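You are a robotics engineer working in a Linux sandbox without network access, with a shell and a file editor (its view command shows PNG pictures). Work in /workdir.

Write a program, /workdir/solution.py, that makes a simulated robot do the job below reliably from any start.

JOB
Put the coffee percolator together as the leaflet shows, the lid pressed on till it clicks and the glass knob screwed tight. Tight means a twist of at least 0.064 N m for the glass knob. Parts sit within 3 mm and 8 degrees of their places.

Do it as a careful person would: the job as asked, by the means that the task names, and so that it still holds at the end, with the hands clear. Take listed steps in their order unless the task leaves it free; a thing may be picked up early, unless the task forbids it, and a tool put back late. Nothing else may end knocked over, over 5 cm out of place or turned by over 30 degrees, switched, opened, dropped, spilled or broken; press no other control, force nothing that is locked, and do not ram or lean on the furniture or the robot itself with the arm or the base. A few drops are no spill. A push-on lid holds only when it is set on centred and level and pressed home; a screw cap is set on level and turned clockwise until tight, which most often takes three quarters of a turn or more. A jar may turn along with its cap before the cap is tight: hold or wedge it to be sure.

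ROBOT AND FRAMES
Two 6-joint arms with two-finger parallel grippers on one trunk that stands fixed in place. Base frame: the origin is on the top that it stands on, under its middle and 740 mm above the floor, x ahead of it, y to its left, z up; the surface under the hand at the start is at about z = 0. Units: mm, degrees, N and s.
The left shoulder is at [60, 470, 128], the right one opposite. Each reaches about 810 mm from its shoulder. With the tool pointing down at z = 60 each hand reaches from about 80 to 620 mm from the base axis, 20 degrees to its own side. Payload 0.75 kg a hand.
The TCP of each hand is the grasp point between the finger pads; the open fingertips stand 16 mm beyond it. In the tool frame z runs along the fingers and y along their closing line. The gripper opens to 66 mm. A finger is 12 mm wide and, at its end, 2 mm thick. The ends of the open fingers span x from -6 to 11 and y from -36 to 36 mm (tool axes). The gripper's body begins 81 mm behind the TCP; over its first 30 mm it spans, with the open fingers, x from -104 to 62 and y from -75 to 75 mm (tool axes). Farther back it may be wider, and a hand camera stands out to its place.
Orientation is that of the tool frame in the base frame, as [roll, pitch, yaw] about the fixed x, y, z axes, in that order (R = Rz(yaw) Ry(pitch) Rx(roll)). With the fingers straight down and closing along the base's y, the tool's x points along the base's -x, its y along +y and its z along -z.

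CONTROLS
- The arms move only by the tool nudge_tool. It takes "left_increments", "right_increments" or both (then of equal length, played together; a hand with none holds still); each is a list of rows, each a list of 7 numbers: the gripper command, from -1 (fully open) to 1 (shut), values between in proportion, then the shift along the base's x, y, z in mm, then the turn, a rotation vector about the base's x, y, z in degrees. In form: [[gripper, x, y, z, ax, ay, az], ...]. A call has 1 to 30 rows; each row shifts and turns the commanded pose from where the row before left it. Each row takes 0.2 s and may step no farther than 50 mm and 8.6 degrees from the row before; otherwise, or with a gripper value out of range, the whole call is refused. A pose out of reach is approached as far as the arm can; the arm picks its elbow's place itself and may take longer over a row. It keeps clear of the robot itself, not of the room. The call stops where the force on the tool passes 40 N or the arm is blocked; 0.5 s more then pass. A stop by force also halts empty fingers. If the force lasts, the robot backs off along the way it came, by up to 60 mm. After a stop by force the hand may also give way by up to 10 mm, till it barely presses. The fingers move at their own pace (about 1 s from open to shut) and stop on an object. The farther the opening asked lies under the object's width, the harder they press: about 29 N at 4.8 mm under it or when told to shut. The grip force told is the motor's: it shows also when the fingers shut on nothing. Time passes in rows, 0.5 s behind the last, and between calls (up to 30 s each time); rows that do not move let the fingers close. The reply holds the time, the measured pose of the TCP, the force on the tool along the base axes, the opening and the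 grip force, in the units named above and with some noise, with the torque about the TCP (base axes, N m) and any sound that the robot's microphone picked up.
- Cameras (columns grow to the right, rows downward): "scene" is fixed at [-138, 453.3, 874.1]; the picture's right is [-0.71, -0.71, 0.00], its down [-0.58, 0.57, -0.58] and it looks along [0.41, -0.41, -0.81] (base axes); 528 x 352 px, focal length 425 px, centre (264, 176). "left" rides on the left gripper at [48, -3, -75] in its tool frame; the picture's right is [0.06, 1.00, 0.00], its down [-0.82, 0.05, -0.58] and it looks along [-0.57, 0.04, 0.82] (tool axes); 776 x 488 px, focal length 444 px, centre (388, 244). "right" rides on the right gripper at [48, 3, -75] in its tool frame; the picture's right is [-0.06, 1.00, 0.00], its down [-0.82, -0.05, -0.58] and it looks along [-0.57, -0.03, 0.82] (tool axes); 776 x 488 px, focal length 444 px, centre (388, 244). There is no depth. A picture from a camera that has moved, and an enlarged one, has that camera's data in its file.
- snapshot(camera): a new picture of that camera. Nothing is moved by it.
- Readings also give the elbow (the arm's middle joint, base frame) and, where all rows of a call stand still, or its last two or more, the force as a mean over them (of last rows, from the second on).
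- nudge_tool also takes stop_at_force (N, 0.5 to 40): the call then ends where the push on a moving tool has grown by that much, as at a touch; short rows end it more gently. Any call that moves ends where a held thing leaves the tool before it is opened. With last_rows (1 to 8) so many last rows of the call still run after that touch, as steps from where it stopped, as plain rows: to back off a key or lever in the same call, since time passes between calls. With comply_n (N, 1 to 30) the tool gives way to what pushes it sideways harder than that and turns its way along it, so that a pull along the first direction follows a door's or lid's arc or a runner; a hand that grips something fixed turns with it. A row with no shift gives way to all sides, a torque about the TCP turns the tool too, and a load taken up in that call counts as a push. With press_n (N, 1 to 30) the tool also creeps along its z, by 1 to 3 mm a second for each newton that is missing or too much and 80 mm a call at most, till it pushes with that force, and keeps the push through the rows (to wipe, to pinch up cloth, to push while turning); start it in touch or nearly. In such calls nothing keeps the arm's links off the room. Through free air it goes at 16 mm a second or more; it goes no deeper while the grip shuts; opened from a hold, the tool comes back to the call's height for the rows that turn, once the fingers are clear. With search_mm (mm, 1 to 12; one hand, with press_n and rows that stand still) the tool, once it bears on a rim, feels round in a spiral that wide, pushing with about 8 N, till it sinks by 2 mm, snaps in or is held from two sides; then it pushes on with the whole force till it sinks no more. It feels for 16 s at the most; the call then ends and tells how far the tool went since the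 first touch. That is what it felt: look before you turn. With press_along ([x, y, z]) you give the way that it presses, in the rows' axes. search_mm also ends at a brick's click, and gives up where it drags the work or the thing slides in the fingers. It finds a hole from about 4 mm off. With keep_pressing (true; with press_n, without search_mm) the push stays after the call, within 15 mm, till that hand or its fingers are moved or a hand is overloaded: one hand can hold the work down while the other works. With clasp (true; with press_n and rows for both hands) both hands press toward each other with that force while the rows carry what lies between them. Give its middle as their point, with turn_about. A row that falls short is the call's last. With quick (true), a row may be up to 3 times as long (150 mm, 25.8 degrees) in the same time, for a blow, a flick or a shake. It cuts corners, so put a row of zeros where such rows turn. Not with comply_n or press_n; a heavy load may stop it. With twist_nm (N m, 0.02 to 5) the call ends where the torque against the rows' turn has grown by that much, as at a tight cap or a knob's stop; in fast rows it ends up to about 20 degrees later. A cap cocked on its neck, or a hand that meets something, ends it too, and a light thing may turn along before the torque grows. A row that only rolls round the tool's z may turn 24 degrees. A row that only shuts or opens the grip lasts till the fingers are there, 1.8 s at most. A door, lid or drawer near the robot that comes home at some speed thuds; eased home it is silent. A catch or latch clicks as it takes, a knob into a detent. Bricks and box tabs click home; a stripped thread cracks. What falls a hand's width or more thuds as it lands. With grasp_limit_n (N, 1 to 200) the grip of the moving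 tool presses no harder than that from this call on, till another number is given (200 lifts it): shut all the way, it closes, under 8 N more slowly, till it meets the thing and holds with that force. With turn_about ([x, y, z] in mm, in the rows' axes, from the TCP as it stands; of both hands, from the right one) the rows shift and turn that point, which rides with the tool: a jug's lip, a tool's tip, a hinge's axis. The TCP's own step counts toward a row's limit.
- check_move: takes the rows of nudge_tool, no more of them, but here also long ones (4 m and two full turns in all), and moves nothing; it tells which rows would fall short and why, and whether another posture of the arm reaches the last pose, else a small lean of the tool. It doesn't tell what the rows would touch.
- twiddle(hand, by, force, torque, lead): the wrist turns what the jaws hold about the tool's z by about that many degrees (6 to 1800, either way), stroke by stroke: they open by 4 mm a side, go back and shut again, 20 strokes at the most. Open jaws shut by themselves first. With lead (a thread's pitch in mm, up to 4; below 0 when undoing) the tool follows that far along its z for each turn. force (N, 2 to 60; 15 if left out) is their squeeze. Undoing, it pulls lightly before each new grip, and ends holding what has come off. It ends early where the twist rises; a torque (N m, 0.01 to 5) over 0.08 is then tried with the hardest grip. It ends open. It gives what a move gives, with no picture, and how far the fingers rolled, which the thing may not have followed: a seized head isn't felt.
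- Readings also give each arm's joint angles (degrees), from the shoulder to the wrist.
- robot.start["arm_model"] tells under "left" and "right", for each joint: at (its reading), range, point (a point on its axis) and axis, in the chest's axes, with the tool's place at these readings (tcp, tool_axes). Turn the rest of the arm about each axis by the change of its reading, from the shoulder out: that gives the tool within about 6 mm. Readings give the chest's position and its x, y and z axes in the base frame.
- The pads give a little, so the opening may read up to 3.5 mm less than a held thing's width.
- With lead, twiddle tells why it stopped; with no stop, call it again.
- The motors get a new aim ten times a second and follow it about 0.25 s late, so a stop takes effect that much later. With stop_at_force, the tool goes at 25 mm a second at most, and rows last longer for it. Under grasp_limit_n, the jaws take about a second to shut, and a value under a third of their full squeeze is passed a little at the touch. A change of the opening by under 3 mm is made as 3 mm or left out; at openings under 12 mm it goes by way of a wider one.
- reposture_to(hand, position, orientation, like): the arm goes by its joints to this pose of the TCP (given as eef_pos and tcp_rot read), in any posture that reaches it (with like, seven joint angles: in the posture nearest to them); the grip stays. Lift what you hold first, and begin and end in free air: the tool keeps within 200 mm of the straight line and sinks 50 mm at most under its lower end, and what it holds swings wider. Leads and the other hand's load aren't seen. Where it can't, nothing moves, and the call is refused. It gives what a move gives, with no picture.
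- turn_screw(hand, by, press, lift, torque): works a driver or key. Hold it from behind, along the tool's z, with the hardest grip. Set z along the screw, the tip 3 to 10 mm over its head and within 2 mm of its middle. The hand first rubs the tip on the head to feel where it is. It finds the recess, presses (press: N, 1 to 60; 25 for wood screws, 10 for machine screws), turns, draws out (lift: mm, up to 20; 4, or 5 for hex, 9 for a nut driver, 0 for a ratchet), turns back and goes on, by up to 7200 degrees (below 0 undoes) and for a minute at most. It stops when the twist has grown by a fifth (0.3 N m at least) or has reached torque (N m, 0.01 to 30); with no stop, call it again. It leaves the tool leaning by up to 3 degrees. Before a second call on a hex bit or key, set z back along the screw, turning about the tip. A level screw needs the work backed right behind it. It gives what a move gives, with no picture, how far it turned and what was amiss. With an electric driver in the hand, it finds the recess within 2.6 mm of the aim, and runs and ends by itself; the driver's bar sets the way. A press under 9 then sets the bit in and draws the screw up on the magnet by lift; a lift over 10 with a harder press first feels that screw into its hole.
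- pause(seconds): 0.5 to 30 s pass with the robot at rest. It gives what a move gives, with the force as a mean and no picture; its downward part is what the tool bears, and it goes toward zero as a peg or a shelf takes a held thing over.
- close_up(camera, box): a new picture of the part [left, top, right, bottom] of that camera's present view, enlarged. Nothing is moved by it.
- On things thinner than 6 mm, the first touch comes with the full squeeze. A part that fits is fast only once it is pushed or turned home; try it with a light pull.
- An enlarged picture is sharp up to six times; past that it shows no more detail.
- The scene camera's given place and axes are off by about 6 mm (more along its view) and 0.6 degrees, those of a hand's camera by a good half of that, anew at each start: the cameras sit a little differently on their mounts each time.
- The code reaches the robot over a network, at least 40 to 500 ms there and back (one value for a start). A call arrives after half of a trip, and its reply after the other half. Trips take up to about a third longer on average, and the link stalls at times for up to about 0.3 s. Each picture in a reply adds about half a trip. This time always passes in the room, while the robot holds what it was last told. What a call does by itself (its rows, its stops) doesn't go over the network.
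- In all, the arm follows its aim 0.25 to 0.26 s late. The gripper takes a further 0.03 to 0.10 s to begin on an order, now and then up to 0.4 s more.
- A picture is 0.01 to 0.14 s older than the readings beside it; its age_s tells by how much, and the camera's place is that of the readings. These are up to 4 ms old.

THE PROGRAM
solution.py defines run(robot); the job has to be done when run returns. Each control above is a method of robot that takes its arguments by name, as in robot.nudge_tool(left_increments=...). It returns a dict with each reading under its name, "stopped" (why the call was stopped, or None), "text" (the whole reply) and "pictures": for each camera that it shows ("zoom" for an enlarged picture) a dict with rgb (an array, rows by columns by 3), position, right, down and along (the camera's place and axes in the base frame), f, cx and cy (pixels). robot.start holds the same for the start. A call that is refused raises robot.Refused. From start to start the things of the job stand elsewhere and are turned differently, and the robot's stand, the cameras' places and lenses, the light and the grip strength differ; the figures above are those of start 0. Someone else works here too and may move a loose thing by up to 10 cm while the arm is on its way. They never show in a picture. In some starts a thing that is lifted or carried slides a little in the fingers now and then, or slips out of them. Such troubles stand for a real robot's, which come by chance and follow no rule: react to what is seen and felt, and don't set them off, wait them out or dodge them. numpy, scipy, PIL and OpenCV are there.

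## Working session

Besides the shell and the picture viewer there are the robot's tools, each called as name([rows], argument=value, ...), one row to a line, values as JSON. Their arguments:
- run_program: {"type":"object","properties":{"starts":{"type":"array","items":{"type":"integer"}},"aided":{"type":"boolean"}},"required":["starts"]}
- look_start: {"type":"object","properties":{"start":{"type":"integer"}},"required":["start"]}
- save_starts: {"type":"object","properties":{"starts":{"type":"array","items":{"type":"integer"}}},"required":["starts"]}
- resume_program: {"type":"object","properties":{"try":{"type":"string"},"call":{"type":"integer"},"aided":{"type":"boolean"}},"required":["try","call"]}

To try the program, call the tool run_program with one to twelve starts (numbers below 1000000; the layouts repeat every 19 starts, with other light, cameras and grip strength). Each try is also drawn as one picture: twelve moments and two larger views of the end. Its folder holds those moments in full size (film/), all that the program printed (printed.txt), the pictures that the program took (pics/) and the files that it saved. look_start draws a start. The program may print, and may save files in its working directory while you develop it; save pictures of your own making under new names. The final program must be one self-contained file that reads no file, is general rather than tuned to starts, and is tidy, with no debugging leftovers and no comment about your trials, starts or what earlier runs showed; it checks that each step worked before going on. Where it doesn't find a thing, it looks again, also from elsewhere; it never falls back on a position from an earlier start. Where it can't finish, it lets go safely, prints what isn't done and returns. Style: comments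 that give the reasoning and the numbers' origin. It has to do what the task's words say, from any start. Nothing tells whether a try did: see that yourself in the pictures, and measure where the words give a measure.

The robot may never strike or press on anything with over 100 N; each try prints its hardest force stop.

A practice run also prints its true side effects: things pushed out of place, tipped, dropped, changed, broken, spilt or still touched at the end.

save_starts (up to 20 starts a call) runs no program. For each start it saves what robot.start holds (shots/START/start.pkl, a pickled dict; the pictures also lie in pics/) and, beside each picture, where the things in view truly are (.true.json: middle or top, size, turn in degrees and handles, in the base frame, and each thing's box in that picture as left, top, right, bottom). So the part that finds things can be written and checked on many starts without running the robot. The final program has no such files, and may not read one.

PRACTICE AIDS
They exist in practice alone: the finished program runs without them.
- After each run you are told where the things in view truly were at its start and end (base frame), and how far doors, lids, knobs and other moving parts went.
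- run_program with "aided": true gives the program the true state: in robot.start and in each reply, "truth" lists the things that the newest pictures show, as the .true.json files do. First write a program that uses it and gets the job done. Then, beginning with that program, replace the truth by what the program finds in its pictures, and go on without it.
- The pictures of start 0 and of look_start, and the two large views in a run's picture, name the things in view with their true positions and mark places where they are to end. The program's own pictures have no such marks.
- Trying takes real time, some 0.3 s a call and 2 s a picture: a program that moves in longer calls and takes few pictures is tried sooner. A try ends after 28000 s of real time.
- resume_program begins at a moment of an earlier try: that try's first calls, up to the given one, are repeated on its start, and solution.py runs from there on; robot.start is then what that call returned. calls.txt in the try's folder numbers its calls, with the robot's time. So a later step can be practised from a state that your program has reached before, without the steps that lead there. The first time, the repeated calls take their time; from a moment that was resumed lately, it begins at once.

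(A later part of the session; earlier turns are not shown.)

```bash
cd /workdir; cat src/c_arm.py
```

```text
# ---------------------------------------------------------------------------
# The arms.
# ---------------------------------------------------------------------------

JOINT_AXES = np.eye(3)[[2, 1, 1, 0, 1, 0]]
TOOL_AT_REST = np.array([[0, 0, 1.0], [0, 1, 0], [-1, 0, 0]])
# The joints' ranges, narrowed so that the elbow stays bent and clear of what stands
# behind the shoulder, and the wrist is never straight.
LOWEST = np.array([-170, -62, 35, -85, 10, -172])
HIGHEST = np.array([170, 66, 175, 85, 122, 172])
SHOULDER, WRIST = [1], [3, 4]
# The joints' usual dead bands in degrees; the first two of the wrist have next to none.
BAND = np.array([0.4, 0.6, 0.4, 0.04, 0.04, 0.3])
# Where parts are held: mid-pad, 6 mm from the fingers' ends (tool frame).
PAD = np.array([2.5, 0, 10.5])

TRAY = 5.0  # height of the trays' floors

Shot = namedtuple("Shot", "raw joints opening")
Fix = namedtuple("Fix", "name joints point axis height weight")


def tool_axes(heading, tilt):
    """The tool pointing down with its camera looking toward the heading, then tilted that way."""
    return turn([0, 0, heading]) @ turn([0, -tilt, 0]) @ np.diag([-1.0, 1, -1])


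def camera_axes(raw):
    return np.array([raw["right"], raw["down"], raw["along"]]).T


class Linkage:
    """An arm's geometry, and what lies between its readings and its true pose."""

    # Zero errors of five joints, sag of four (degrees), turn of the camera on its
    # mount (degrees) and height of the shoulder (mm): how large each may be.
    DOUBT = np.array([2, 2, 2.5, 2.5, 2.5, 1, 1, 1, 1, 0.4, 0.4, 0.4, 2])

    def __init__(self, start, side):
        model = start["arm_model"][side]
        points = np.array(model["point"])
        upper = points[3] - points[1]
        self.shoulder = points[1] + np.round(start["chest position"])
        self.upper, self.fore = np.linalg.norm(upper), np.linalg.norm(points[5] - points[3])
        self.hand = np.linalg.norm(model["tcp"] - points[5])
        # The elbow stands off the upper arm's line by this angle.
        self.crank = 90 - model["at"][1] - np.degrees(np.arcsin(upper[2] / self.upper))
        self.ranges = (np.delete(model["range"], 2, 0) + [2, -2]).T
        self.links = np.zeros((6, 3))
        self.links[1] = turn([0, self.crank, 0]) @ UP * self.upper
        self.links[3, 0], self.links[5, 0] = self.fore, self.hand
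        self.errors = np.zeros(len(self.DOUBT))
        self.origin = np.zeros(3)

    def chain(self, joints):
        """The pose that the readings give for these joints, and what a weight at the TCP asks of each."""
        place, axes, hinges = self.shoulder, np.eye(3), []
        for axis, degrees, link in zip(JOINT_AXES, joints - [0, 0, 90, 0, 0, 0], self.links):
            hinges.append((place, axes @ axis))
            axes = axes @ turn(axis * degrees)
            place = place + axes @ link
        levers = [(place - at)[0] * axis[1] - (place - at)[1] * axis[0] for at, axis in hinges]
        return place, axes @ TOOL_AT_REST, np.array(levers)

    def solve(self, place, axes):
        """The joints for a pose as the readings give it, elbow up; out of reach, it falls short."""
        wrist = place - self.hand * axes[:, 2] - self.shoulder
        # The last 2 mm would take the elbow through the 10 degrees next to straight.
        wrist *= min(1, (self.upper + self.fore - 2) / np.linalg.norm(wrist))
        out, span = flat(wrist), np.linalg.norm(wrist)
        cosine = (self.upper ** 2 + span ** 2 - self.fore ** 2) / (2 * self.upper * span)
        lift = np.arctan2(wrist[2], out) + np.arccos(np.clip(cosine, -1, 1))
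        slope = bearing([out - self.upper * np.cos(lift), wrist[2] - self.upper * np.sin(lift)])
        forearm = turn([0, 0, bearing(wrist)]) @ turn([0, -slope, 0])
        rest = Rotation.from_matrix(forearm.T @ axes @ TOOL_AT_REST.T).as_euler("XYX", degrees=True)
        shoulder = 90 - self.crank - np.degrees(lift)
        return np.array([bearing(wrist), shoulder, 90 - shoulder - slope, *rest])

    def bend(self, joints):
        """What each joint truly has beyond its reading; sag goes with the lever, per 400 mm."""
        return np.r_[0, self.errors[:5]] + np.r_[0, self.errors[5:9], 0] * self.chain(joints)[2] / 400

    def pose(self, joints):
        place, axes, _ = self.chain(joints + self.bend(joints))
        return place + self.origin + self.errors[12] * UP, axes

    def joints(self, place, axes):
        true = self.solve(place - self.origin - self.errors[12] * UP, axes)
        return true - self.bend(true - self.bend(true))

    def room(self, place, axes):
        """Degrees left to the nearest joint limit; below 0 the pose can't be had."""
        joints = self.joints(place, axes)
        return min((joints - LOWEST).min(), (HIGHEST - joints).min())

    def outward(self, point):
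        return bearing(point - self.shoulder)


class Arm:
    """Moves, grip and camera of one arm, in true coordinates as far as they are known."""

    def __init__(self, robot, side, sounds):
        self.robot, self.side, self.sounds = robot, side, sounds
        self.sign = 1 if side == "left" else -1
        self.linkage = Linkage(robot.start, side)
        self.read(robot.start)
        self.lens = robot.start["pictures"][side]
        place, axes, _ = self.linkage.chain(self.joints)
        self.mount = axes.T @ (self.lens["position"] - place), axes.T @ camera_axes(self.lens)
        self.mount_shift, self.seen = np.zeros(3), []
        # held: a gripped part's foot and axis in the tool frame; taken: the tool's axes then.
        self.grip, self.held, self.taken = -1.0, None, None
        self.stops = 0
        # A soft joint with friction comes to rest at its aim plus a bias, short of that by
        # a dead band.  Both are learnt move by move (degrees; one Kalman filter a joint).
        self.aim, self.bias, self.aim_known = self.joints, np.zeros(6), True
        self.band = BAND.copy()
        self.spread = np.array([np.diag([1, (band / 3) ** 2]) for band in self.band])

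    def read(self, reply):
        self.reply, self.rested = reply, False
        axes = Rotation.from_euler("xyz", reply[self.side + "_tcp_rot"], degrees=True).as_matrix()
        self.joints = self.linkage.solve(np.array(reply[self.side + "_eef_pos"]), axes)
        self.opening = reply[self.side + "_gripper_width"]
        self.sounds += re.findall("snap|click|pop|crack", "".join(re.findall("heard.*", reply["text"])))

    @property
    def axes(self):
        return self.linkage.pose(self.joints)[1]

    def where(self, point=PAD):
        """Where a point of the tool frame is."""
        place, axes = self.linkage.pose(self.joints)
        return place + axes @ point

    # -- moving

    def send(self, rows, **options):
        rows = [[float(self.grip), *map(float, row)] for row in rows]
        self.read(self.robot.nudge_tool(**{self.side + "_increments": rows}, **options))
        return self.reply["stopped"]

    def forget_aim(self):
        """After a stop or a press the robot's aim is somewhere near where the arm is."""
        self.aim, self.aim_known = self.joints - self.bias, False

    def follow(self, path, idle=(), **options):
        """Go through the joint positions, leading each joint by its dead band.

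        Idle joints are aimed at the middle of theirs, where they stick best."""
        start = before = self.joints
        lead = np.clip(self.aim + self.bias - start, -self.band, self.band)
        lead[list(idle)] = 0
        place, axes, _ = self.linkage.chain(self.aim)
        rows = []
        for joints in np.clip(path, *self.linkage.ranges):
            lead = np.clip(lead + 30 * (joints - before), -self.band, self.band)
            before, self.aim = joints, joints - self.bias + lead
            new_place, new_axes, _ = self.linkage.chain(self.aim)
            row = np.r_[new_place - place, turn_of(new_axes @ axes.T)]
            pieces = 1 + int(max(np.linalg.norm(row[:3]) / 49, np.linalg.norm(row[3:]) / 8.5))
            rows += [row / pieces] * pieces
            place, axes = new_place, new_axes
        for first in range(0, len(rows), 30):
            if self.send(rows[first:first + 30], **options):
                self.forget_aim()
                self.stops += "left the tool" not in self.reply["stopped"]
                raise Trouble(f"the {self.side} arm was stopped: {self.reply['stopped']}")
        if self.aim_known and np.abs(self.joints - before).max() < 8:
            self.learn(self.joints - start, lead / self.band)
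        else:
            # After a touch, or a miss that no friction explains, the arm shows where its aim is.
            self.aim, self.aim_known = self.joints - self.bias + lead, True

    def learn(self, moved, leads):
        far = np.abs(moved).max()
        for j, lead in enumerate(leads):
            if lead == 0 and abs(moved[j]) > 0.2:
                lead = np.sign(moved[j])  # An idle joint that slid has stopped at its band's edge.
            # The bias is mostly sag, which changes as the arm travels.
            self.spread[j] += np.diag([(0.01 * far) ** 2 + 0.03 ** 2, (0.003 * far * self.band[j]) ** 2])
            surprise = self.joints[j] - self.aim[j] - self.bias[j] + lead * self.band[j]
            # Only a joint that slid, or one that stuck although it was led, tells anything.
            if (abs(moved[j]) > 0.05 or abs(surprise) > 0.25 if j in WRIST else
                    abs(lead) > 0.99 and (moved[j] * lead > 0.12 or surprise * lead < 0)):
                row = np.array([1, -lead])
                # Each move ends some 0.17 degrees off by chance; that is averaged, not chased.
                gain = self.spread[j] @ row / (row @ self.spread[j] @ row + 0.17 ** 2)
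                self.bias[j] = np.clip(self.bias[j] + gain[0] * surprise, -7, 7)
                self.band[j] = np.clip(self.band[j] + gain[1] * surprise, BAND[j] / 2, BAND[j] * 2)
                self.spread[j] -= np.outer(gain, row @ self.spread[j])

    def go(self, goal, axes=None, point=PAD, pace=25.0, **options):
        """Bring a point of the tool to the goal, at up to "pace" mm a row.

        The way is an arc about the shoulder.  The tool turns the way round that the wrist allows:
        about its own axis, or about the vertical if it holds something, which so stays upright."""
        axes = self.axes if axes is None else axes
        ends, leans, laden = [], [], self.held is not None
        for place, frame in ((self.where(point), self.axes), (goal, axes)):
            heading, outward = bearing(frame[:, 1]) - 90, self.linkage.outward(place)
            roll = self.linkage.joints(place - frame @ point, frame)[5]
            aside = wrap(heading - outward + roll) - roll
            ends.append([flat(place - self.linkage.shoulder), outward, place[2], aside])
            leans.append(turn([0, 0, -outward - aside * laden]) @ frame @ turn([0, 0, aside * (not laden)]))

        def pose_at(share):
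            out, outward, height, aside = np.add(ends[0], share * np.subtract(ends[1], ends[0]))
            lean = turn(share * turn_of(leans[1] @ leans[0].T)) @ leans[0]
            frame = turn([0, 0, outward + aside * laden]) @ lean @ turn([0, 0, -aside * (not laden)])
            place = self.linkage.shoulder * LEVEL + turn([0, 0, outward]) @ [out, 0, height]
            frame = self.leaning(place, frame, point, elbow=27)
            return place - frame @ point, frame

        # Rows are eased in and out, which makes the middle ones half as long again.
        poses = [pose_at(share) for share in np.linspace(0, 1, 9)]
        rows = 1 + int(12 * max(max(np.linalg.norm(a[0] - b[0]) / pace,
                                    np.linalg.norm(turn_of(a[1] @ b[1].T)) / 6)
                                for a, b in zip(poses, poses[1:])))
        legs = 1 + rows // 30
        shares = np.linspace(0, 1, rows // legs + 2)[1:]
        for leg in range(legs):
            self.follow([self.linkage.joints(*pose_at((leg + s * s * (3 - 2 * s)) / legs)) for s in shares],
                        **options)

    def leaning(self, goal, axes, point=PAD, elbow=LOWEST[2]):
        """These axes, leant away from the shoulder by as little as brings the goal within reach."""
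        hinge = turn([0, 0, self.linkage.outward(goal)]) @ [0, -1, 0]
        for degrees in range(36):
            leant = turn(degrees * hinge) @ axes
            joints = self.linkage.joints(goal - leant @ point, leant)
            if joints[2] >= elbow and joints[4] <= HIGHEST[4]:
                break
        return leant

    def rise(self, height, **options):
        """Go straight up by that much, or as far toward it as the arm reaches."""
        place, axes = self.linkage.pose(self.joints)
        while height > 0 and self.linkage.room(place + height * UP, axes) < -3:
            height -= 5
        if height > 0:
            self.go(self.where() + height * UP, **options)

    def edge(self, goal, point, joints, rows=1, **options):
        """Bring a point of the tool to the goal by these joints alone, the others left stuck."""
        def place(change):
            tried = self.joints.copy()
            tried[joints] += change
            tcp, axes = self.linkage.pose(tried)
            return tcp + axes @ point

        # Two joints can only set it level-wise.
        counts = LEVEL if len(joints) == 2 else 1
        change = np.zeros(6)
        change[joints] = least_squares(lambda c: (place(c) - goal) * counts, np.zeros(len(joints))).x
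        self.follow([self.joints + change * (k + 1) / rows for k in range(rows)],
                    set(range(6)) - set(joints), **options)

    def settle(self, goal, axes, point=PAD, within=0.8, height_within=1.5):
        """Creep up on a pose.  The wrist has far less friction, so it does the last millimetres."""
        for _ in range(6):
            miss = goal - self.where(point)
            if flat(miss) > 3.5 or abs(miss[2]) > 12 or np.linalg.norm(turn_of(axes @ self.axes.T)) > 1.5:
                self.go(goal, axes, point, pace=10)
            elif abs(miss[2]) > height_within:
                self.edge(goal, point, SHOULDER + WRIST, 2)
            elif flat(miss) > within:
                self.edge(goal, point, WRIST)
            else:
                break

    def press(self, force, roll=0.0):
        """Push down, rolling the tool clockwise; returns the twist that is read against that.

        The tool gives way sideways: soft joints would else turn the push into a shove."""
        count = max(2, int(roll / 6)) if roll else 7
        row = [0, 0, 0, *self.linkage.chain(self.joints)[1][:, 2] * roll / count]
        self.send([row] * count, press_n=force, press_along=[0, 0, -1], comply_n=2,
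                  **({"twist_nm": 0.3} if roll else {}))
        self.forget_aim()
        return self.reply[self.side + "_torque"][2]

    def open(self, width):
        self.grip, self.held = max(1 - width / 33, -1), None
        self.send([[0] * 6])

    def shut(self):
        self.grip = 1
        self.send([[0] * 6])

    # -- looking

    def camera(self, joints):
        """The camera's true place and axes; its mount turns about the pads, which fix its place."""
        place, axes = self.linkage.pose(joints)
        twist = turn(self.linkage.errors[9:12])
        return place + axes @ (PAD + twist @ (self.mount[0] + self.mount_shift - PAD)), axes @ twist @ self.mount[1]

    def shoot(self, centre=None, radius=None):
        """A new picture, enlarged to a ball about the centre if one is given."""
        size = np.array([776, 488])
        if not self.rested:
            # The joints creep on for a moment after a move.
            self.read(self.robot.pause(seconds=0.6))
            self.rested = True
        if centre is None:
            raw = self.robot.snapshot(camera=self.side)["pictures"][self.side]
        else:
            whole = Picture(self.lens, *self.camera(self.joints))
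            half = size / 2 * np.clip(radius * whole.scale(centre) / (size[1] / 2), 1 / 6, 1)
            middle = np.clip(whole.project(centre), half, size - half)
            box = [float(v) for v in (*(middle - half), *(middle + half))]
            raw = self.robot.close_up(camera=self.side, box=box)["pictures"]["zoom"]
        return Shot(raw, self.joints, self.opening)

    def view(self, shot):
        picture = Picture(shot.raw, *self.camera(shot.joints))
        self.mask(picture, shot.joints, shot.opening)
        return picture

    def mask(self, picture, joints, opening):
        place, axes = self.linkage.pose(joints)
        for corners in on_fingers(FINGER, opening) + on_fingers(FINGER_MOUNT, opening):
            picture.hide(place + corners @ axes.T)

    def look(self, centre=None, radius=None):
        return self.view(self.shoot(centre, radius))

    def find_fingers(self, shots):
        """Correct the camera's place on its mount, which is some mm off, by where the fingers show."""
        found = sorted((finger_shift(Picture(shot.raw, *self.mount), shot.opening) for shot in shots),
                       key=lambda result: -result[1])
        self.mount_shift = -np.median([shift for shift, _ in found[:3]], axis=0)

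    def remember(self, name, shot, sighting):
        """Keep a sighting of a part at rest, in the camera's own frame, to calibrate on."""
        place, axes = self.camera(shot.joints)
        ring_height = SHAPES[name][0].z
        self.seen.append(Fix(name, shot.joints, axes.T @ (sighting.foot + ring_height * sighting.axis - place),
                             axes.T @ sighting.axis, ring_height + (0 if name == "pot" else TRAY),
                             sighting.match * sighting.seen ** 2))

    def calibrate(self):
        """Find the linkage's errors: a part stands upright, at a known height, and in one place."""
        def misses(errors, fixes):
            self.linkage.errors = errors
            rows = []
            for fix in fixes:
                place, axes = self.camera(fix.joints)
                rows.append([*(place + axes @ fix.point - fix.height * UP), *np.degrees(axes @ fix.axis)[:2] / 0.6])
            rows, names = np.array(rows), np.array([fix.name for fix in fixes])
            weights = np.array([fix.weight for fix in fixes])
            for name in set(names):
                rows[names == name, :2] -= np.average(rows[names == name, :2], 0, weights[names == name])
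            return rows * weights[:, None]

        def solve(fixes):
            return least_squares(lambda e: np.r_[misses(e, fixes).ravel(), e / self.linkage.DOUBT],
                                 self.linkage.errors, loss="soft_l1", max_nfev=30).x

        # The worst sighting is left out while it misses by over 4 mm: a mistake, or a thing moved.
        fixes = list(self.seen)
        while True:
            if len(fixes) < 3:
                raise Trouble(f"the {self.side} camera sees too few parts")
            sizes = np.linalg.norm(misses(solve(fixes), fixes), axis=1)
            if sizes.max() < 4:
                return sizes
            del fixes[sizes.argmax()]
```

```bash
cd /workdir; sed -n 1,420p src/d_job.py
```

```text
# ---------------------------------------------------------------------------
# The job.
# ---------------------------------------------------------------------------

RIM = 135.0  # height of the pot
TIP = 140.0  # height of the stem's tip once it stands in the pot

# radius, height: the part's size.  hold, width: how high over its foot it is gripped,
# and how wide it is there.  tilt: the tool's, leaning away from the shoulder for reach
# with the camera on the upper side, from where it looks down on the part.
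# entry: the height of its foot at which it meets what it goes on or into.
# release: the height at which it is let go; the fingers fit 30 mm into the pot, and
# what is threaded on the stem slides the rest.  seat: the height at which it ends.
Part = namedtuple("Part", "radius height hold width tilt entry release seat")
PARTS = {
    "stem": Part(25, 135, 116, 8, -20, 10, 5.5, 5),
    "spring": Part(7.5, 16, 10, 15, None, TIP, 102, 55),
    "basket": Part(44, 42, 33, 14, None, TIP, 78, 71),
    "filter": Part(38.5, 16, 11, 22, -24, 112, 101, 74),
    "spreader": Part(47, 19, 15.3, 18, None, TIP, 112, 109.5),
    "lid": Part(58, 32, 25, 36, -16, RIM, 129, 127.5),
    "knob": Part(18, 32, 18.5, 32, 0, 159, 157, 153.3),
}
PITCH = 3.0  # of the knob's thread
WOUND = 160  # the camera's turn from looking outward at which the wrist can roll furthest clockwise
LARGE = ["pot", "lid", "spreader", "basket", "filter"]
SURE = 1.2  # a vote (the matches cubed, summed) that takes two good pictures at least
RADIUS = {"pot": 55, **{name: part.radius for name, part in PARTS.items()}}

# Survey poses of the left arm (mirrored for the right): x, y, how far the camera is turned
# from looking outward, tilt.  They cover its half of the table and work every wrist joint.
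SURVEY = [(115, 235, 75, -12), (230, 260, 55, -15), (240, 200, 160, -20), (50, 320, 15, -15),
          (210, 320, -50, -15), (200, 200, -135, -25), (170, 100, -5, -10), (270, 100, -20, -10)]
# Views of the pot's mouth: degrees off the vertical toward the shoulder, distance, the tool's
# tilt, and the camera's turns to choose from.  The second is from above, the last from afar.
SIDEWAYS, ABOVE, AFAR = (35, 210, 0, [-15, 15]), (12, 180, -33, [-165, 165]), (55, 300, 18, [0])

# The outside of the gripper's body, as the task gives it, and of the wrist behind it.
BODY = np.array([[x, y, z] for x in (-104, -50, 0, 62) for y in (-75, 0, 75) for z in (-81, -111)]
                + [[x, y, -200] for x in (-45, 45) for y in (-45, 45)])


def ring(centre, radius, axis=UP):
    u, v = across(axis, np.array([1.0, 0, 0]))
    around = np.linspace(0, 2 * np.pi, 24, endpoint=False)[:, None]
    return centre + radius * (np.cos(around) * u + np.sin(around) * v)


def pad_for(name):
    """The knob has to sit on the axis that the wrist rolls about."""
    return PAD * [name != "knob", 1, 1]


def opening_for(name):
    return PARTS[name].width + (14 if name == "spring" else 26)


def good(sighting, match=0.6):
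    return sighting.match >= match and sighting.seen >= 0.15


def upright(name, sighting):
    """The sighting stood on end about its main circle, which is what is measured best."""
    return sighting._replace(foot=sighting.foot + SHAPES[name][0].z * (sighting.axis - UP), axis=UP)


class Job:
    def __init__(self, robot):
        self.robot = robot
        self.sounds = []
        self.arms = [Arm(robot, side, self.sounds) for side in ("left", "right")]
        self.lying = {}          # where the parts stand that are not in yet
        self.pot = None          # the middle of the pot's foot
        self.front = None        # how far ahead the farthest part stood
        self.faint = []          # faint sightings that have been followed up
        self.tip = np.zeros(3)   # the stem's tip off the pot's axis
        self.on_pot = set()      # the parts that have been put in or on
        self.drag = [0.1]        # the twists read while the knob turned
        self.tight = False

    def other(self, arm):
        return self.arms[arm is self.arms[0]]

    # -- finding things

    def take_station(self, arm, station):
        x, y, aside, tilt = station
        place = np.array([x, y * arm.sign, 240.0])
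        arm.go(place, tool_axes(arm.linkage.outward(place) + aside * arm.sign, tilt), pace=35)

    def tour(self, arm):
        shots = []
        for station in SURVEY:
            self.take_station(arm, station)
            shots.append(arm.shoot())
        return shots

    @staticmethod
    def sweep(picture, name, heights, count, lean):
        """Search the stretch of table that a picture shows."""
        along = picture.axes[:, 2]
        middle = picture.position + along * (heights[0] + SHAPES[name][0].z - picture.position[2]) / along[2]
        return search(picture, name, middle * LEVEL, 220, heights, count, lean)

    def learn_arm(self, arm, shots):
        """Calibrate the arm on the large parts; until then they seem up to 25 mm and 6 degrees off."""
        arm.find_fingers(shots)
        for shot in shots:
            picture, kept = arm.view(shot), {}
            found = [(name, sighting) for name in LARGE
                     for sighting in self.sweep(picture, name, range(-20, 31, 10), 2, 5)]
            for name, sighting in sorted(found, key=lambda pair: -pair[1].match):
                # One thing in the picture is one part: the one that it matches best.
                ray = unit(sighting.foot + SHAPES[name][0].z * sighting.axis - picture.position)
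                if good(sighting, 0.72) and name not in kept and all(angle(ray, r) > 6 for r in kept.values()):
                    kept[name] = ray
                    arm.remember(name, shot, sighting)
        arm.calibrate()
        pots = self.votes("pot", [(arm, shots)], range(-15, 16, 10), 3)
        if not pots:
            raise Trouble("the pot is not to be seen")
        # It is at the pot that the arm has to be most exact.
        for view in (ABOVE, SIDEWAYS, AFAR):
            self.watch(arm, pots[0].foot * LEVEL + RIM * UP, view)
            shots.append(arm.shoot(pots[0].foot * LEVEL + RIM * UP, 85))
            for sighting in search(arm.view(shots[-1]), "pot", pots[0].foot * LEVEL, 30, range(-15, 16, 6), 2, 3)[:1]:
                if good(sighting):
                    arm.remember("pot", shots[-1], sighting)
        arm.calibrate()
        self.take_station(arm, SURVEY[0])
        return self.votes("pot", [(arm, shots[-3:])], [0])[0].foot

    def votes(self, name, tours, heights, lean=0.5):
        """The places where a part shows, the one that most pictures agree on first."""
        taken = {key: s.foot for key, s in self.lying.items() if key not in self.on_pot}
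        taken = {"pot": self.pot, **taken} if heights == [TRAY] else {}
        found = [upright(name, s) for arm, shots in tours for shot in shots
                 for s in self.sweep(arm.view(shot), name, heights, 2 if name in LARGE else 5, lean)]
        found = [s for s in found if good(s, 0.5) and min(heights) - 7 < s.foot[2] < max(heights) + 7
                 and all(key == name or flat(s.foot - foot) > RADIUS[key] for key, foot in taken.items())]
        places = []
        while found:
            groups = [[t for t in found if flat(t.foot - s.foot) < 8] for s in found]
            group = max(groups, key=lambda members: sum(t.match ** 3 for t in members))
            places.append(Sighting(np.median([t.foot for t in group], axis=0), UP,
                                   sum(t.match ** 3 for t in group), len(group)))
            found = [s for s in found if flat(s.foot - places[-1].foot) > 15]
        return places

    def survey(self):
        self.take_station(self.arms[1], SURVEY[0])
        tours, pots = [], []
        for arm in self.arms:
            shots = self.tour(arm)
            tours.append((arm, list(shots)))
            pots.append(self.learn_arm(arm, shots))
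        # Both arms are to mean the same place by the same numbers, at least near the pot.
        self.pot = (pots[0] + pots[1]) / 2 * LEVEL
        for arm, pot in zip(self.arms, pots):
            arm.linkage.origin += (self.pot - pot) * LEVEL
        self.front = self.pot[0]
        for name in sorted(PARTS, key=lambda key: -RADIUS[key]):
            if self.find(name, tours) and self.lying[name].match > SURE:
                self.front = max(self.front, self.lying[name].foot[0])

    def find(self, name, tours):
        """Note where a part stands.  A faint sighting counts once, and not if it may be the leaflet's."""
        for place in self.votes(name, tours, [TRAY]):
            if place.match > SURE or (place.foot[0] < self.front + 40
                                      and all(flat(place.foot - foot) > 10 for foot in self.faint)):
                self.lying[name] = place
                self.faint += [place.foot] * int(place.match <= SURE)
                return True
        return False

    def outside(self):
        """The shape that the pot shows from above, and the height of that shape's foot."""
        return ("lid", PARTS["lid"].seat) if "lid" in self.on_pot else ("pot", 0.0)

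    def refind(self, arm, name):
        """Something is not where it was: look over the arm's half of the table again."""
        shots = [arm.shoot()] + self.tour(arm)
        self.watch(arm, self.pot + RIM * UP, AFAR)
        tours = [(arm, shots + [arm.shoot()])]
        self.take_station(arm, SURVEY[0])
        shape, height = self.outside()
        pots = [s for s in self.votes(shape, tours, [height]) if s.match > SURE / 2]
        if pots:
            self.pot = pots[0].foot * LEVEL
        return bool(pots) if name == "pot" else self.find(name, tours)

    # -- choosing poses

    def clearance(self, arm, place, axes, opening, but=None):
        """The least gap between the hand at this pose and what stands about, in mm."""
        fingers = np.concatenate(on_fingers(FINGER[:5], opening))
        points = place + np.r_[BODY, fingers] @ axes.T
        # Each as an upright cylinder: the arm's base, the camera's pole, the parts.
        things = [(arm.linkage.shoulder, 75, 190), (arm.linkage.shoulder, 115, 25), (np.zeros(3), 45, 400)]
        things += [(thing.foot, RADIUS[name], thing.foot[2] + PARTS[name].height)
                   for name, thing in self.lying.items() if name != but and name not in self.on_pot]
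        # Handle and spout reach 101 mm from the pot's axis, whichever way they point.
        things += [(self.pot, 101, RIM), (self.pot, 58, 160)]
        gaps = [np.maximum(np.hypot(*(points - centre)[:, :2].T) - radius, points[:, 2] - top).min()
                for centre, radius, top in things]
        # The leaflet stands at least 70 mm behind the parts and leans back by one in two.
        return min(*gaps, (self.front + 70 + 0.5 * points[:, 2] - points[:, 0]).min())

    def worth(self, arm, axes, places, point, opening, but):
        """How well the tool, so turned, reaches all the places and keeps clear; below -500 not at all."""
        tcps = [place - axes @ point for place in places]
        room = min(arm.linkage.room(tcp, axes) for tcp in tcps)
        gap = min(self.clearance(arm, tcp, axes, opening, but) for tcp in tcps)
        return (min(gap, 30) + 0.5 * min(room, 12) + (room < 0 or gap < -60) * (10 * min(room, 0) - 1000)
                - 0.05 * abs(arm.linkage.joints(tcps[0], axes)[3]))

    @staticmethod
    def watch(arm, target, view):
        slant, distance, tilt, asides = view
        outward = arm.linkage.outward(target)
        eye = target + turn([0, 0, outward]) @ turn([0, -slant, 0]) @ UP * distance
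        axes = tool_axes(outward + min(asides, key=lambda aside: abs(aside + arm.joints[5])), tilt)
        goal = eye + axes @ (PAD - arm.mount[0])
        arm.go(goal, arm.leaning(goal, axes))

    # -- single steps

    def sight(self, arm, name, guess, reach, rise=2.0, lean=0.5, match=0.55):
        """Measure a part in an enlarged picture; None if it is not within reach of the guess."""
        part = PARTS[name]
        picture = arm.look(guess.foot + part.height / 2 * guess.axis,
                           max(part.radius, 0.35 * part.height) + reach + 4)
        if name == "spring":
            rise, lean = 0.1, 0.1
        found = [fit(picture, SHAPES[name], guess.foot, guess.axis, min(4.0, 0.3 * part.radius), lean, rise)]
        found += search(picture, name, guess.foot, reach, [0], 2, lean, guess.axis)
        best = max(found, key=lambda s: s.match * min(s.seen, 0.3))
        return best if good(best, match) else None

    def sight_pot(self, arm):
        """Look at the pot from above and bring its place and that of the stem's tip up to date.

        Returns the middle of its foot as this camera has it from there."""
        shape, height = self.outside()
        for radius, half in ((68, 10), (200, 130), (68, 10), (200, 130), (68, 10)):
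            if half == 10:
                self.watch(arm, self.pot + (RIM + height / 5) * UP, ABOVE)
            picture = arm.look(self.pot + RIM * UP, radius)
            found = search(picture, shape, self.pot + height * UP, half, [-3, 3], 2, 1.0)
            if found and good(found[0], 0.55):
                foot = upright(shape, found[0]).foot - height * UP
                self.pot = foot * LEVEL
                if half == 10:
                    tip = self.sight_tip(picture, foot + TIP * UP, 8)
                    if tip is not None and "knob" not in self.on_pot:
                        self.tip = (tip - foot) * LEVEL
                    self.note("pot", foot, "tip", None if tip is None else tip - foot)
                    return foot
            elif half > 10:
                self.refind(arm, "pot")
        raise Trouble("the pot is not to be seen")

    def measure(self, arm, name, thing, reach):
        """Measure a part that is about to be taken."""
        thing = self.sight(arm, name, thing, reach, 3.0, 5.0 if name == "knob" else 0.7)
        if thing is None:
            raise Trouble(f"the {name} is not where it was")
        return thing

    def grasp(self, arm, name, thing, axes):
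        """Come down on a part in two stages, measuring it at each, and shut the fingers on it."""
        part, pad = PARTS[name], pad_for(name)
        above = thing.foot + part.hold * thing.axis + (part.height - part.hold + 25) * UP
        arm.go(above, arm.leaning(above, axes, pad), pad, pace=12)
        thing = self.measure(arm, name, thing, 6)
        arm.open(opening_for(name))
        arm.go(thing.foot + part.hold * thing.axis, axes, pad, pace=12)
        arm.settle(thing.foot + part.hold * thing.axis, axes, pad, 1.5)
        thing = self.measure(arm, name, thing, 4)
        arm.settle(thing.foot + part.hold * thing.axis, axes, pad, 0.9, 0.9)
        place, axes = arm.linkage.pose(arm.joints)
        arm.shut()
        # The pads give, so the opening reads up to 3.5 mm under the part's width.
        if not part.width - 4.5 < arm.opening < part.width + 1.5:
            raise Trouble(f"the grip on the {name} is {arm.opening} mm wide")
        arm.held, arm.taken = ((axes.T @ (thing.foot - place)) * [1, 0, 1], axes.T @ thing.axis), axes
        return thing

    def pick(self, arm, name, tried):
        """Take a part off the table, with the hand turned otherwise than in the tries before."""
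        part, thing, pad = PARTS[name], self.lying[name], pad_for(name)
        high = max(160 - part.hold, 65) * UP
        eye = arm.mount[0] + arm.mount_shift - PAD
        tilt = -bearing([-eye[2], eye[0]]) if part.tilt is None else part.tilt

        def hover_over(thing):
            grip = thing.foot + part.hold * thing.axis
            options = [turn(swing(UP, thing.axis)) @ tool_axes(arm.linkage.outward(grip) + aside, tilt)
                       for aside in range(-165, 166, 15)]
            worths = [self.worth(arm, axes, [grip, grip + high], pad, opening_for(name), name)
                      - 15 * any(abs(axes[:, 1] @ old[:, 1]) > 0.8 for old in tried)
                      + 5 * (axes[:, 1] @ arm.axes[:, 1] > 0.99) for axes in options]
            if max(worths) < -500:
                raise Trouble(f"the {name} is out of reach")
            self.note("heading", np.argmax(worths) * 15 - 165, max(worths))
            arm.go(grip + high, options[np.argmax(worths)], pad)
            return options[np.argmax(worths)]

        arm.open(66)
        hover_over(thing)
        # Only from here can it be told how the part leans.
        thing = self.lying[name] = self.measure(arm, name, thing, 15)
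        axes = hover_over(thing)
        self.lying[name] = self.grasp(arm, name, thing, axes)
        tried.append(axes)
        arm.rise(high[2])

    @staticmethod
    def holding(arm):
        foot, axis = arm.held
        return Sighting(arm.where(foot), arm.axes @ axis, 0, 0)

    def check_hold(self, arm, name):
        """Measure how the part sits in the fingers, where it may have slid."""
        seen = self.holding(arm)
        if name == "stem":
            # The camera looks along the stem, so only the size of its tip shows how far it has slid.
            top = seen.foot + PARTS[name].height * seen.axis
            picture = Picture(arm.shoot(top, 12).raw, *arm.camera(arm.joints))
            tip = fit(picture, SHAPES["tip"], top, seen.axis, 2.5, 0.1, 12)
            if good(tip):
                seen = seen._replace(foot=seen.foot + (tip.foot - top) @ seen.axis * seen.axis)
        # Deep in the pot the stem's foot can't be told from the ring that it goes into.
        if seen.foot[2] > 60:
            seen = (self.sight(arm, name, seen, 5, 0.5 if name == "stem" else 2.0, 2.0, 0.5)
                    or self.sight(arm, name, seen, 12, 8.0, 12.0, 0.4))
        if seen is None:
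            raise Trouble(f"the {name} is not seen in the hand")
        place, axes = arm.linkage.pose(arm.joints)
        arm.held = axes.T @ (seen.foot - place), axes.T @ seen.axis

    def note(self, *what):
        pass

    @staticmethod
    def sight_tip(picture, guess, reach):
        """Where the tip of the standing stem is; None if it is not within reach of the guess."""
        found = [fit(picture, SHAPES["tip"], place, UP, 1.2, 0.1, 0.1)
                 for place in [guess] + candidates(picture, SHAPES["tip"], guess, UP, reach, [0], 3)]
        best = max(found, key=lambda s: s.match * s.seen)
        # In the lid's shadow it is faint; less will do if it is just where it is expected.
        return best.foot if good(best, 0.4 if flat(best.foot - guess) < 4 else 0.5) else None

    def locate(self, arm, name, line):
        """The foot of the line that the held part has to go down, as its own camera has it."""
        held = self.holding(arm)
        if name in ("stem", "knob"):
            under, height = ("pot", 0) if name == "stem" else ("lid", PARTS["lid"].seat)
            picture = arm.look(line + RIM * UP, 70)
            for edge in SHAPES[name]:
                picture.hide(ring(held.foot + edge.z * held.axis, edge.r + 1.5, held.axis))
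            seen = fit(picture, SHAPES[under], line + height * UP, UP, 6, 0.3, 3)
            if good(seen):
                return upright(under, seen).foot - height * UP
        else:
            aside = self.tip * (name == "lid")
            picture = arm.look(line + aside + TIP * UP, 16)
            tip = self.sight_tip(picture, line + aside + TIP * UP, 7)
            if tip is not None:
                return tip - aside - TIP * UP
        raise Trouble(f"the place for the {name} is not where it was")

    def carry(self, arm, name, goal):
        """Bring the held part over the goal, upright; returns the tool's axes for that."""
        foot, axis = arm.held
        # Stand the part upright, then choose how to turn it about the vertical.
        level = turn(swing(arm.axes @ axis, UP)) @ arm.axes
        options = [turn([0, 0, arm.linkage.outward(goal) + aside - bearing(level[:, 1]) + 90]) @ level
                   for aside in ([WOUND] if name == "knob" else [-165, 165])]
        axes = min(options, key=lambda a: abs(arm.linkage.joints(goal - a @ foot, a)[5] - arm.joints[5]))
        here = arm.where(foot) * LEVEL + goal[2] * UP
        back = turn([0, 0, arm.linkage.outward(here) - arm.linkage.outward(goal)])
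        arm.go(here, arm.leaning(here, back @ axes, foot), foot)
        arm.go(goal, arm.leaning(goal, axes, foot), foot)
        return axes

    def hover(self, arm, name, line, axes, height, within):
        """Hold the part upright at this height on the line, which is measured anew."""
        for _ in range(4):
            axes = turn(swing(axes @ arm.held[1], UP)) @ axes
            goal = line + height * UP
            arm.settle(goal, arm.leaning(goal, axes, arm.held[0]), arm.held[0], within, 2)
            self.check_hold(arm, name)
            line = self.locate(arm, name, line)
            self.note(name, "line", line, arm.where(arm.held[0]) - line - height * UP)
            if flat(arm.where(arm.held[0]) - line) < within + 1 and angle(self.holding(arm).axis, UP) < 1.5:
                break
        return line, axes

    def put(self, arm, name):
        part = PARTS[name]
        threaded = name not in ("stem", "lid", "knob")
        line = self.pot + self.tip * threaded
        over = max(part.entry, TIP) + 12
        axes = self.carry(arm, name, line + (over + 8) * UP)
        line, axes = self.hover(arm, name, line, axes, over, 2)
        depth = max(part.entry - 9, part.release)
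        for _ in range(5):
            line, axes = self.hover(arm, name, line, axes, part.entry + 6, 0.8)
            arm.edge(line + depth * UP, arm.held[0], SHOULDER + WRIST, 6)
            self.note(name, "entered", arm.where(arm.held[0]) - line - depth * UP, arm.reply[arm.side + "_wrist_force"])
            # A part that has caught on an edge stays high, or is pushed back in the fingers.
            self.check_hold(arm, name)
            if name == "knob":
                line = self.locate(arm, name, line)
            miss = arm.where(arm.held[0]) - line - depth * UP
            self.note(name, "miss", miss)
            if miss[2] < 4 and (name != "knob" or flat(miss) < 0.9):
```

```bash
cd /workdir; sed -n 421,900p src/d_job.py
```

```text
                break
        else:
            raise Trouble(f"the {name} doesn't go in")
        if threaded:
            # The stem has 3 mm of play in its well, and goes with the part: leave it in the middle.
            goal = line - self.tip + part.release * UP
            arm.go(goal, axes, arm.held[0], pace=5, stop_at_force=18)
            self.note(name, "down", arm.where(arm.held[0]) - goal, arm.reply[arm.side + "_wrist_force"])
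            arm.settle(goal, axes, arm.held[0], 1.0, 3)
        self.on_pot.add(name)
        self.fasten(arm, name, arm.where(arm.held[0])[2] - line[2])

    def clicked(self):
        """The lid snaps as it goes home, and pops if it comes off again."""
        return [sound for sound in ["pop"] + self.sounds if sound != "crack"][-1] != "pop"

    def fasten(self, arm, name, height):
        """Press the lid home or screw the knob down from this height, and let go of the part."""
        if name in ("lid", "knob"):
            # A lid takes up to about 25 N; no more is used than it needs.
            for force in (10, 16, 22, 30):
                if not self.clicked():
                    arm.press(force)
                    self.note("pressed", force, arm.where(arm.held[0]), arm.reply[arm.side + "_wrist_force"])
            if name == "knob":
                self.tight = self.screw(arm, (height - PARTS[name].seat) / PITCH * 360)
            # Without this the hand would fall by the joints' give as it opens.
            arm.press(1)
        arm.open(PARTS[name].width + 9)
        arm.rise(max(175 - arm.where()[2], 35), pace=12)
        arm.open(66)

    def screw(self, arm, left):
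        """One stroke of the wrist toward the thread's end, so many degrees off; True if it is met.

        Pressing wedges the pot on the table, so that it takes over 0.3 N m to turn it along."""
        force = 12 if left > 20 else 20
        foot, axis = arm.held
        # A knob that has shifted in the fingers is only started, and then gripped anew.
        end = 165 if flat(foot + PARTS["knob"].hold * axis) < 1.5 and flat(axis) < 0.05 else arm.joints[5] + 60
        arm.press(force)
        left = max(left, 0)
        while left > -25 and arm.joints[5] < min(end, 165) - 4:
            before = arm.joints[5]
            twist = arm.press(force, min(30 if left > 70 else 5, end - before))
            left -= max(arm.joints[5] - before, 3)
            self.note("rolled", round(left), twist, arm.reply[arm.side + "_torque"], arm.where(foot))
            # The wrist's own friction scatters by 0.05 N m, so 0.064 is sure only well above that.
            if twist > np.median(self.drag) + 0.19:
                return True
            self.drag.append(twist)
        return False

    def inspect(self, arm, name):
        """Look from above whether the part is seated and fast; a loose lid or knob is worked on."""
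        part = PARTS[name]
        seat = self.sight_pot(arm) + part.seat * UP
        seen = self.sight(arm, name, Sighting(seat, UP, 0, 0), 5, 5.0, 2.0, 0.45)
        self.note(name, "seated", seen and (seen.foot - seat, angle(seen.axis, UP), seen.match), self.sounds, self.tight)
        if seen is None or angle(seen.axis, UP) > 6 or seen.foot[2] - seat[2] > (6 if name == "knob" else 4):
            self.on_pot.discard(name)
            raise Trouble(f"the {name} is not in its seat")
        high = seen.foot[2] - seat[2]
        if name not in ("lid", "knob") or self.clicked() and (name == "lid" or self.tight and high < 0.7):
            return True
        arm.open(66)
        self.grasp(arm, name, upright(name, seen), tool_axes(arm.linkage.outward(seat) + WOUND, part.tilt))
        self.fasten(arm, name, part.seat + high)
        return False

    # -- when something goes wrong

    def set_down(self, arm, name):
        """Put the held part back as it stood."""
        (foot, axis), thing = arm.held, self.lying[name]
        axes = turn(swing(arm.taken @ axis, thing.axis)) @ arm.taken
        above = thing.foot * LEVEL + max(arm.where(foot)[2], 70) * UP
        arm.go(above, arm.leaning(above, axes, foot), foot)
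        arm.go(thing.foot + 15 * UP, axes, foot, pace=15)
        arm.settle(thing.foot + 15 * UP, axes, foot, 2, 3)
        arm.edge(thing.foot, foot, SHOULDER + WRIST, 6)
        arm.open(opening_for(name))
        arm.rise(200 - arm.where()[2], pace=15)

    def get_clear(self, arm, name):
        """Draw the hand straight up; an empty one is opened."""
        if arm.held is not None and arm.opening < PARTS[name].width - 4.5:
            # Lost over the pot, the part may well have slid down into its place.
            if flat(arm.where(arm.held[0]) - self.pot) < 20:
                self.on_pot.add(name)
            arm.held = None
        if arm.held is None or name in self.on_pot:
            arm.open(max(arm.opening, PARTS[name].width + 9))
        arm.rise(200 - arm.where()[2] if arm.held is None else 175 - arm.where(arm.held[0])[2], pace=12)

    def recover(self, arm, name):
        """Get clear, and look anew for whatever may have moved."""
        self.get_clear(arm, name)
        if arm.held is not None:
            # What is held blinds the hand's camera, so it makes way for the other one.
            foot, place = arm.held[0], np.array([220.0, 260 * arm.sign, 175])
            back = turn([0, 0, arm.linkage.outward(place) - arm.linkage.outward(arm.where(foot))])
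            arm.go(place, back @ arm.axes, foot)
            self.sight_pot(self.other(arm))
            self.take_station(self.other(arm), SURVEY[0])
            return
        arm.open(66)
        if name not in self.on_pot and not (self.refind(arm, name) or self.refind(self.other(arm), name)):
            raise Trouble(f"the {name} is not to be found")

    def step(self, name):
        """Fit one part, in up to twelve goes."""
        arm, tried = self.arms[0], []
        upset, failures = name not in self.lying, 0
        for _ in range(12):
            try:
                if upset:
                    self.recover(arm, name)
                    if arm.held is not None and failures > 1:
                        self.set_down(arm, name)
                    upset = False
                if name not in self.on_pot:
                    if arm.held is None:
                        arm, failures = self.arms[int(self.lying[name].foot[1] < self.pot[1])], 0
                        self.pick(arm, name, tried)
                    self.put(arm, name)
                if self.inspect(arm, name):
                    self.take_station(arm, SURVEY[0])
                    return
            except Trouble as trouble:
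                print(f"With the {name}: {trouble}.")
                upset, failures = True, failures + 1
                if sum(each.stops for each in self.arms) > 4:
                    raise Trouble("the arms keep meeting something that is not seen")
        raise Trouble(f"the {name} could not be fitted")

    def let_go(self, name):
        """Leave off: a held part goes back to where it was taken, and the hands draw up."""
        for arm in self.arms:
            try:
                self.get_clear(arm, name)
                if arm.held is not None:
                    self.set_down(arm, name)
            except (Trouble, self.robot.Refused) as trouble:
                print(f"The {arm.side} hand could not get clear: {trouble}.")


def run(robot):
    job, left = Job(robot), list(PARTS)
    try:
        job.survey()
        while left:
            job.step(left[0])
            del left[0]
    except (Trouble, robot.Refused) as trouble:
        job.let_go(left[0])
        print(f"Not done, since {trouble}.  Still to be fitted: {', '.join(left)}.")
    else:
        print("The percolator is put together, the lid clicked home and the knob tight.")
```

```bash
cd /workdir; cat w/t16.py; cat w/res.py; cat w/drop.txt; cat w/lg.sh; cat w/m.py; cat w/lib.py; cat w/st.py; cat w/t2.py; ls runs | tail -20; ls runs/026_start46
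```

```text
exec(open('/workdir/w/lib.py').read())
import json
def files(run,side): return sorted(glob.glob('runs/%s/pics/*_%s.png'%(run,side)),key=lambda f:int(f.split('/')[-1].split('_')[0]))
def pic(arm,f):
    j=json.load(open(f[:-3]+'json')); j['rgb']=cv2.imread(f)[...,::-1]
    axes=camera_axes(j)@arm.mount[1].T; place=np.array(j['position'])-axes@arm.mount[0]
    u,_,vt=np.linalg.svd(axes)
    return arm.view(Shot(j,arm.linkage.solve(place,u@vt),66))
def poses(slope,height,hold,step):
    out=[]
    for h in range(0,360,step):
        a=turn([0,0,h])@turn([0,-slope,0])@[1,0,0]; out.append((height*UP-hold*a,a))
    return out
TOP=(0,60)
SH={'stem':([Edge(25,0,arc=TOP),Edge(25,4,arc=TOP),Edge(8.8,48.5,arc=TOP),Edge(2.5,17,top=44),Edge(2.5,54,top=92),Edge(2.5,94,top=131)],-9.5,16,80,3),
 'spring':([Edge(7.3,z,arc=TOP) for z in (1,4.5,8,11.5,15)],0,11,8,10),
 'knob':([Edge(12.7,0),Edge(18,6)],-90,18,16,360)}
if __name__=='__main__':
  j46=state('025_start46'); j47=state('025_start47')
  print([f.split('/')[-1][:4] for f in files('025_start46','left')][:22]); print([f.split('/')[-1][:4] for f in files('025_start47','right')][:12])
  cases=[('stem',j46.arms[0],files('025_start46','left')[1:9],files('025_start46','left')[10:18]),
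       ('spring',j47.arms[0],files('025_start47','left')[1:9],files('027_start47','left')[-9:-1]),
       ('knob',j47.arms[1],files('025_start47','right')[1:9],files('027_start47','right')[-9:-1])]
  for name,arm,a,b in cases:
    A=[pic(arm,f) for f in a]; B=[pic(arm,f) for f in b]; print([np.round(np.linalg.norm(p.position-q.position),1) for p,q in zip(A,B)])
    for n2 in SH:
        e,sl,ht,hold,st=SH[n2]; t=time.time()
        s=search_fallen(B,A,e,poses(sl,ht,hold,st),np.array([230,240.*arm.sign,0]),230)
        print(name,n2,s.foot+hold*s.axis,s.axis,round(float(s.match),2),'%.0fs'%(time.time()-t))
# usage: res.py RUN CALL 'code using job'
import sys,glob,base64,os,textwrap
os.system('/workdir/w/mk.sh')
f=sorted(glob.glob('/workdir/runs/%s/s%04d_*.pkl'%(sys.argv[1],int(sys.argv[2]))))[0]; print(f)
open('/workdir/solution.py','a').write("\nRESUME=(%d,%r)\ndef resumed(job):\n    L, R = job.arms\n%s\n"%(int(sys.argv[2]),base64.b64encode(open(f,'rb').read()).decode(),textwrap.indent(sys.argv[3],'    ')))
for name, A in (("spring", L), ("knob", R)):
    for k in range(5):
        try:
            job.pick(A, name, [])
            A.grip = 1 - (PARTS[name].width + 3) / 33; A.held = None
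            A.send([[3, 2, 8, 0, 0, 0]] * 3); A.forget_aim(); A.open(66)
            c = job.lying[name].foot
            A.look(c, 70)
            ok = job.refind(A, name); dlog("DROP", name, ok, job.lying[name].foot - c, job.lying[name].match)
            if not ok or job.lying[name].match < 0.6: break
        except Trouble as t:
            dlog("DROP trouble", t); break
#!/bin/bash
grep -v -E "  pic |^        edge" /workdir/runs/$1/log.txt | sed 's/array//g; s/np.float64//g; s/\(\.[0-9][0-9]\)[0-9]*/\1/g; s/  */ /g; s/\[ /[/g; s/[(),]//g' | cut -c1-${2:-190}
import sys,cv2,glob; sys.path.insert(0,'/workdir/w')
from plot import grid
d=glob.glob('/workdir/runs/'+sys.argv[1])[0]; ns=[]
for a in sys.argv[2:]:
    ns+=list(range(int(a.split('-')[0]),int(a.split('-')[-1])+1))
import os; ims=[cv2.imread(f"{d}/d{n:03d}.jpg") for n in ns if os.path.exists(f"{d}/d{n:03d}.jpg")]; ims=[i for i in ims if i is not None]
c=2 if len(ims)<=4 else 3 if len(ims)<=12 else 4
cv2.imwrite('/workdir/w/a.png',grid([cv2.resize(i,None,fx=2/c,fy=2/c,interpolation=cv2.INTER_AREA) for i in ims],c))
import pickle,glob,sys,time
sys.path.insert(0,'/workdir/w')
for f in sorted(glob.glob('/workdir/src/[a-y]_*.py')): exec(compile(open(f).read(),f,'exec'))
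from plot import *
np.set_printoptions(precision=2,suppress=True,linewidth=170)
NAMES={'percolator pot':'pot','pump stem':'stem','coil spring':'spring','coffee basket':'basket','mesh filter':'filter','water spreader':'spreader','percolator lid':'lid','glass knob':'knob'}
def draw(pic,items,mask=True):
    d=pic.rgb.astype('u1').copy()
    if mask:
        cs,_=cv2.findContours(pic.free,cv2.RETR_LIST,cv2.CHAIN_APPROX_SIMPLE); cv2.drawContours(d,cs,-1,(255,0,255),1)
    for edges,s in items:
        for p in pic.project(outline(edges,s.foot,s.axis,pic.position)[0]):
            if abs(p).max()<5000: cv2.circle(d,(int((p[0]-.5)*16),int((p[1]-.5)*16)),14,(255,0,0),-1,cv2.LINE_AA,4)
    return d[...,::-1].copy()
def rawpic(raw,p,R,w):
    pic=Picture(raw,np.array(raw['position']),np.array([raw['right'],raw['down'],raw['along']]).T)
    for s in (-1,1): pic.hide(p+finger_corners(w,s,2.5)@R.T)
    return pic
def unplain(x, robot=None):
    if isinstance(x, tuple) and len(x) == 3 and isinstance(x[0], str) and x[0] == "__nt": return globals()[x[1]](*[unplain(v, robot) for v in x[2]])
    if isinstance(x, tuple) and len(x) == 3 and isinstance(x[0], str) and x[0] == "__ob":
        o = object.__new__(globals()[x[1]]); o.__dict__.update({k: unplain(v, robot) for k, v in x[2].items()}); o.robot = robot; return o
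    if isinstance(x, (list, tuple)): return type(x)(unplain(v, robot) for v in x)
    if isinstance(x, dict): return {k: unplain(v, robot) for k, v in x.items()} if "rgb" not in x else dict(x, rgb=np.zeros(x["rgb"], "u1"))
    return x
def state(run,i=0): return unplain(pickle.load(open(sorted(glob.glob('/workdir/runs/%s/s0*.pkl'%run))[i],'rb')))
# load a dumped job state offline
import sys,glob,pickle,os
import numpy as np
src=''.join(open(f).read() for f in sorted(glob.glob('/workdir/src/[a-y]_*.py')))
exec(src)
np.set_printoptions(precision=1,suppress=True,linewidth=170)
def unplain(x, robot=None):
    if isinstance(x, tuple) and len(x) == 3 and isinstance(x[0], str) and x[0] == "__nt": return globals()[x[1]](*[unplain(v, robot) for v in x[2]])
    if isinstance(x, tuple) and len(x) == 3 and isinstance(x[0], str) and x[0] == "__ob":
        o = object.__new__(globals()[x[1]]); o.__dict__.update({k: unplain(v, robot) for k, v in x[2].items()}); o.robot = robot; return o
    if isinstance(x, (list, tuple)): return type(x)(unplain(v, robot) for v in x)
    if isinstance(x, dict): return {k: unplain(v, robot) for k, v in x.items()} if "rgb" not in x else dict(x, rgb=np.zeros(x["rgb"], "u1"))
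    return x
def state(run,call):
    return unplain(pickle.load(open(sorted(glob.glob('/workdir/runs/%s/s%04d_*.pkl'%(run,call)))[0],'rb')))
exec(open('/workdir/w/lib.py').read())
import json
def load(run,n):
    R=pickle.load(open('runs/%s/recs.pkl'%run,'rb')); r=[x for x in R if x['n']==n][0]
    best=None
    for f in sorted(glob.glob('runs/%s/pics/*.json'%run)):
        j=json.load(open(f))
        if 'f' in j and abs(j['f']-r['f'])<.06 and abs(j['cx']-r['c'][0])<.06 and abs(j['cy']-r['c'][1])<.06 and np.linalg.norm(np.array(j['position'])-r['pos'])<40: best=f
    j=json.load(open(best)); j['rgb']=cv2.imread(best[:-4]+'png')[...,::-1]
    pic=Picture(j,r['pos'],r['axes']); p,a=r['pose']
    for c in on_fingers(FINGER,r['w'])+on_fingers(FINGER_MOUNT,r['w']): pic.hide(p+c@a.T)
    return pic,r
if __name__=='__main__':
  for run,n in (('014_start3',20),('014_start3',11),('011_start3',30)):
    pic,r=load(run,n); g=[s for e,s in r['fits'] if e[0][0]<3.5]
    if not g: print('no',n); continue
    g=max(g,key=lambda s:s[2])
    for ro,ri in ((3,2.05),(3,2.1),(3.05,2.1),(2.95,2.1),(3,2.15)):
        s=fit(pic,[Edge(ro,0,-LIGHT),Edge(ri,0,LIGHT)],g[0],UP,1.2,.1,.1); print(n,ro,ri,s.foot,round(s.match,2),pic.scale(g[0]).round(1))
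024_start36
024_start37
024_start38
024_start39
024_start40
024_start41
025_start31
025_start37
025_start39
025_start42
025_start43
025_start44
025_start45
025_start46
025_start47
025_start48
025_start49
025_start50
026_start46
027_start47
calls.txt
d001.jpg
d002.jpg
d003.jpg
film
film.png
log.txt
pics
printed.txt
recs.pkl
solution.py
```

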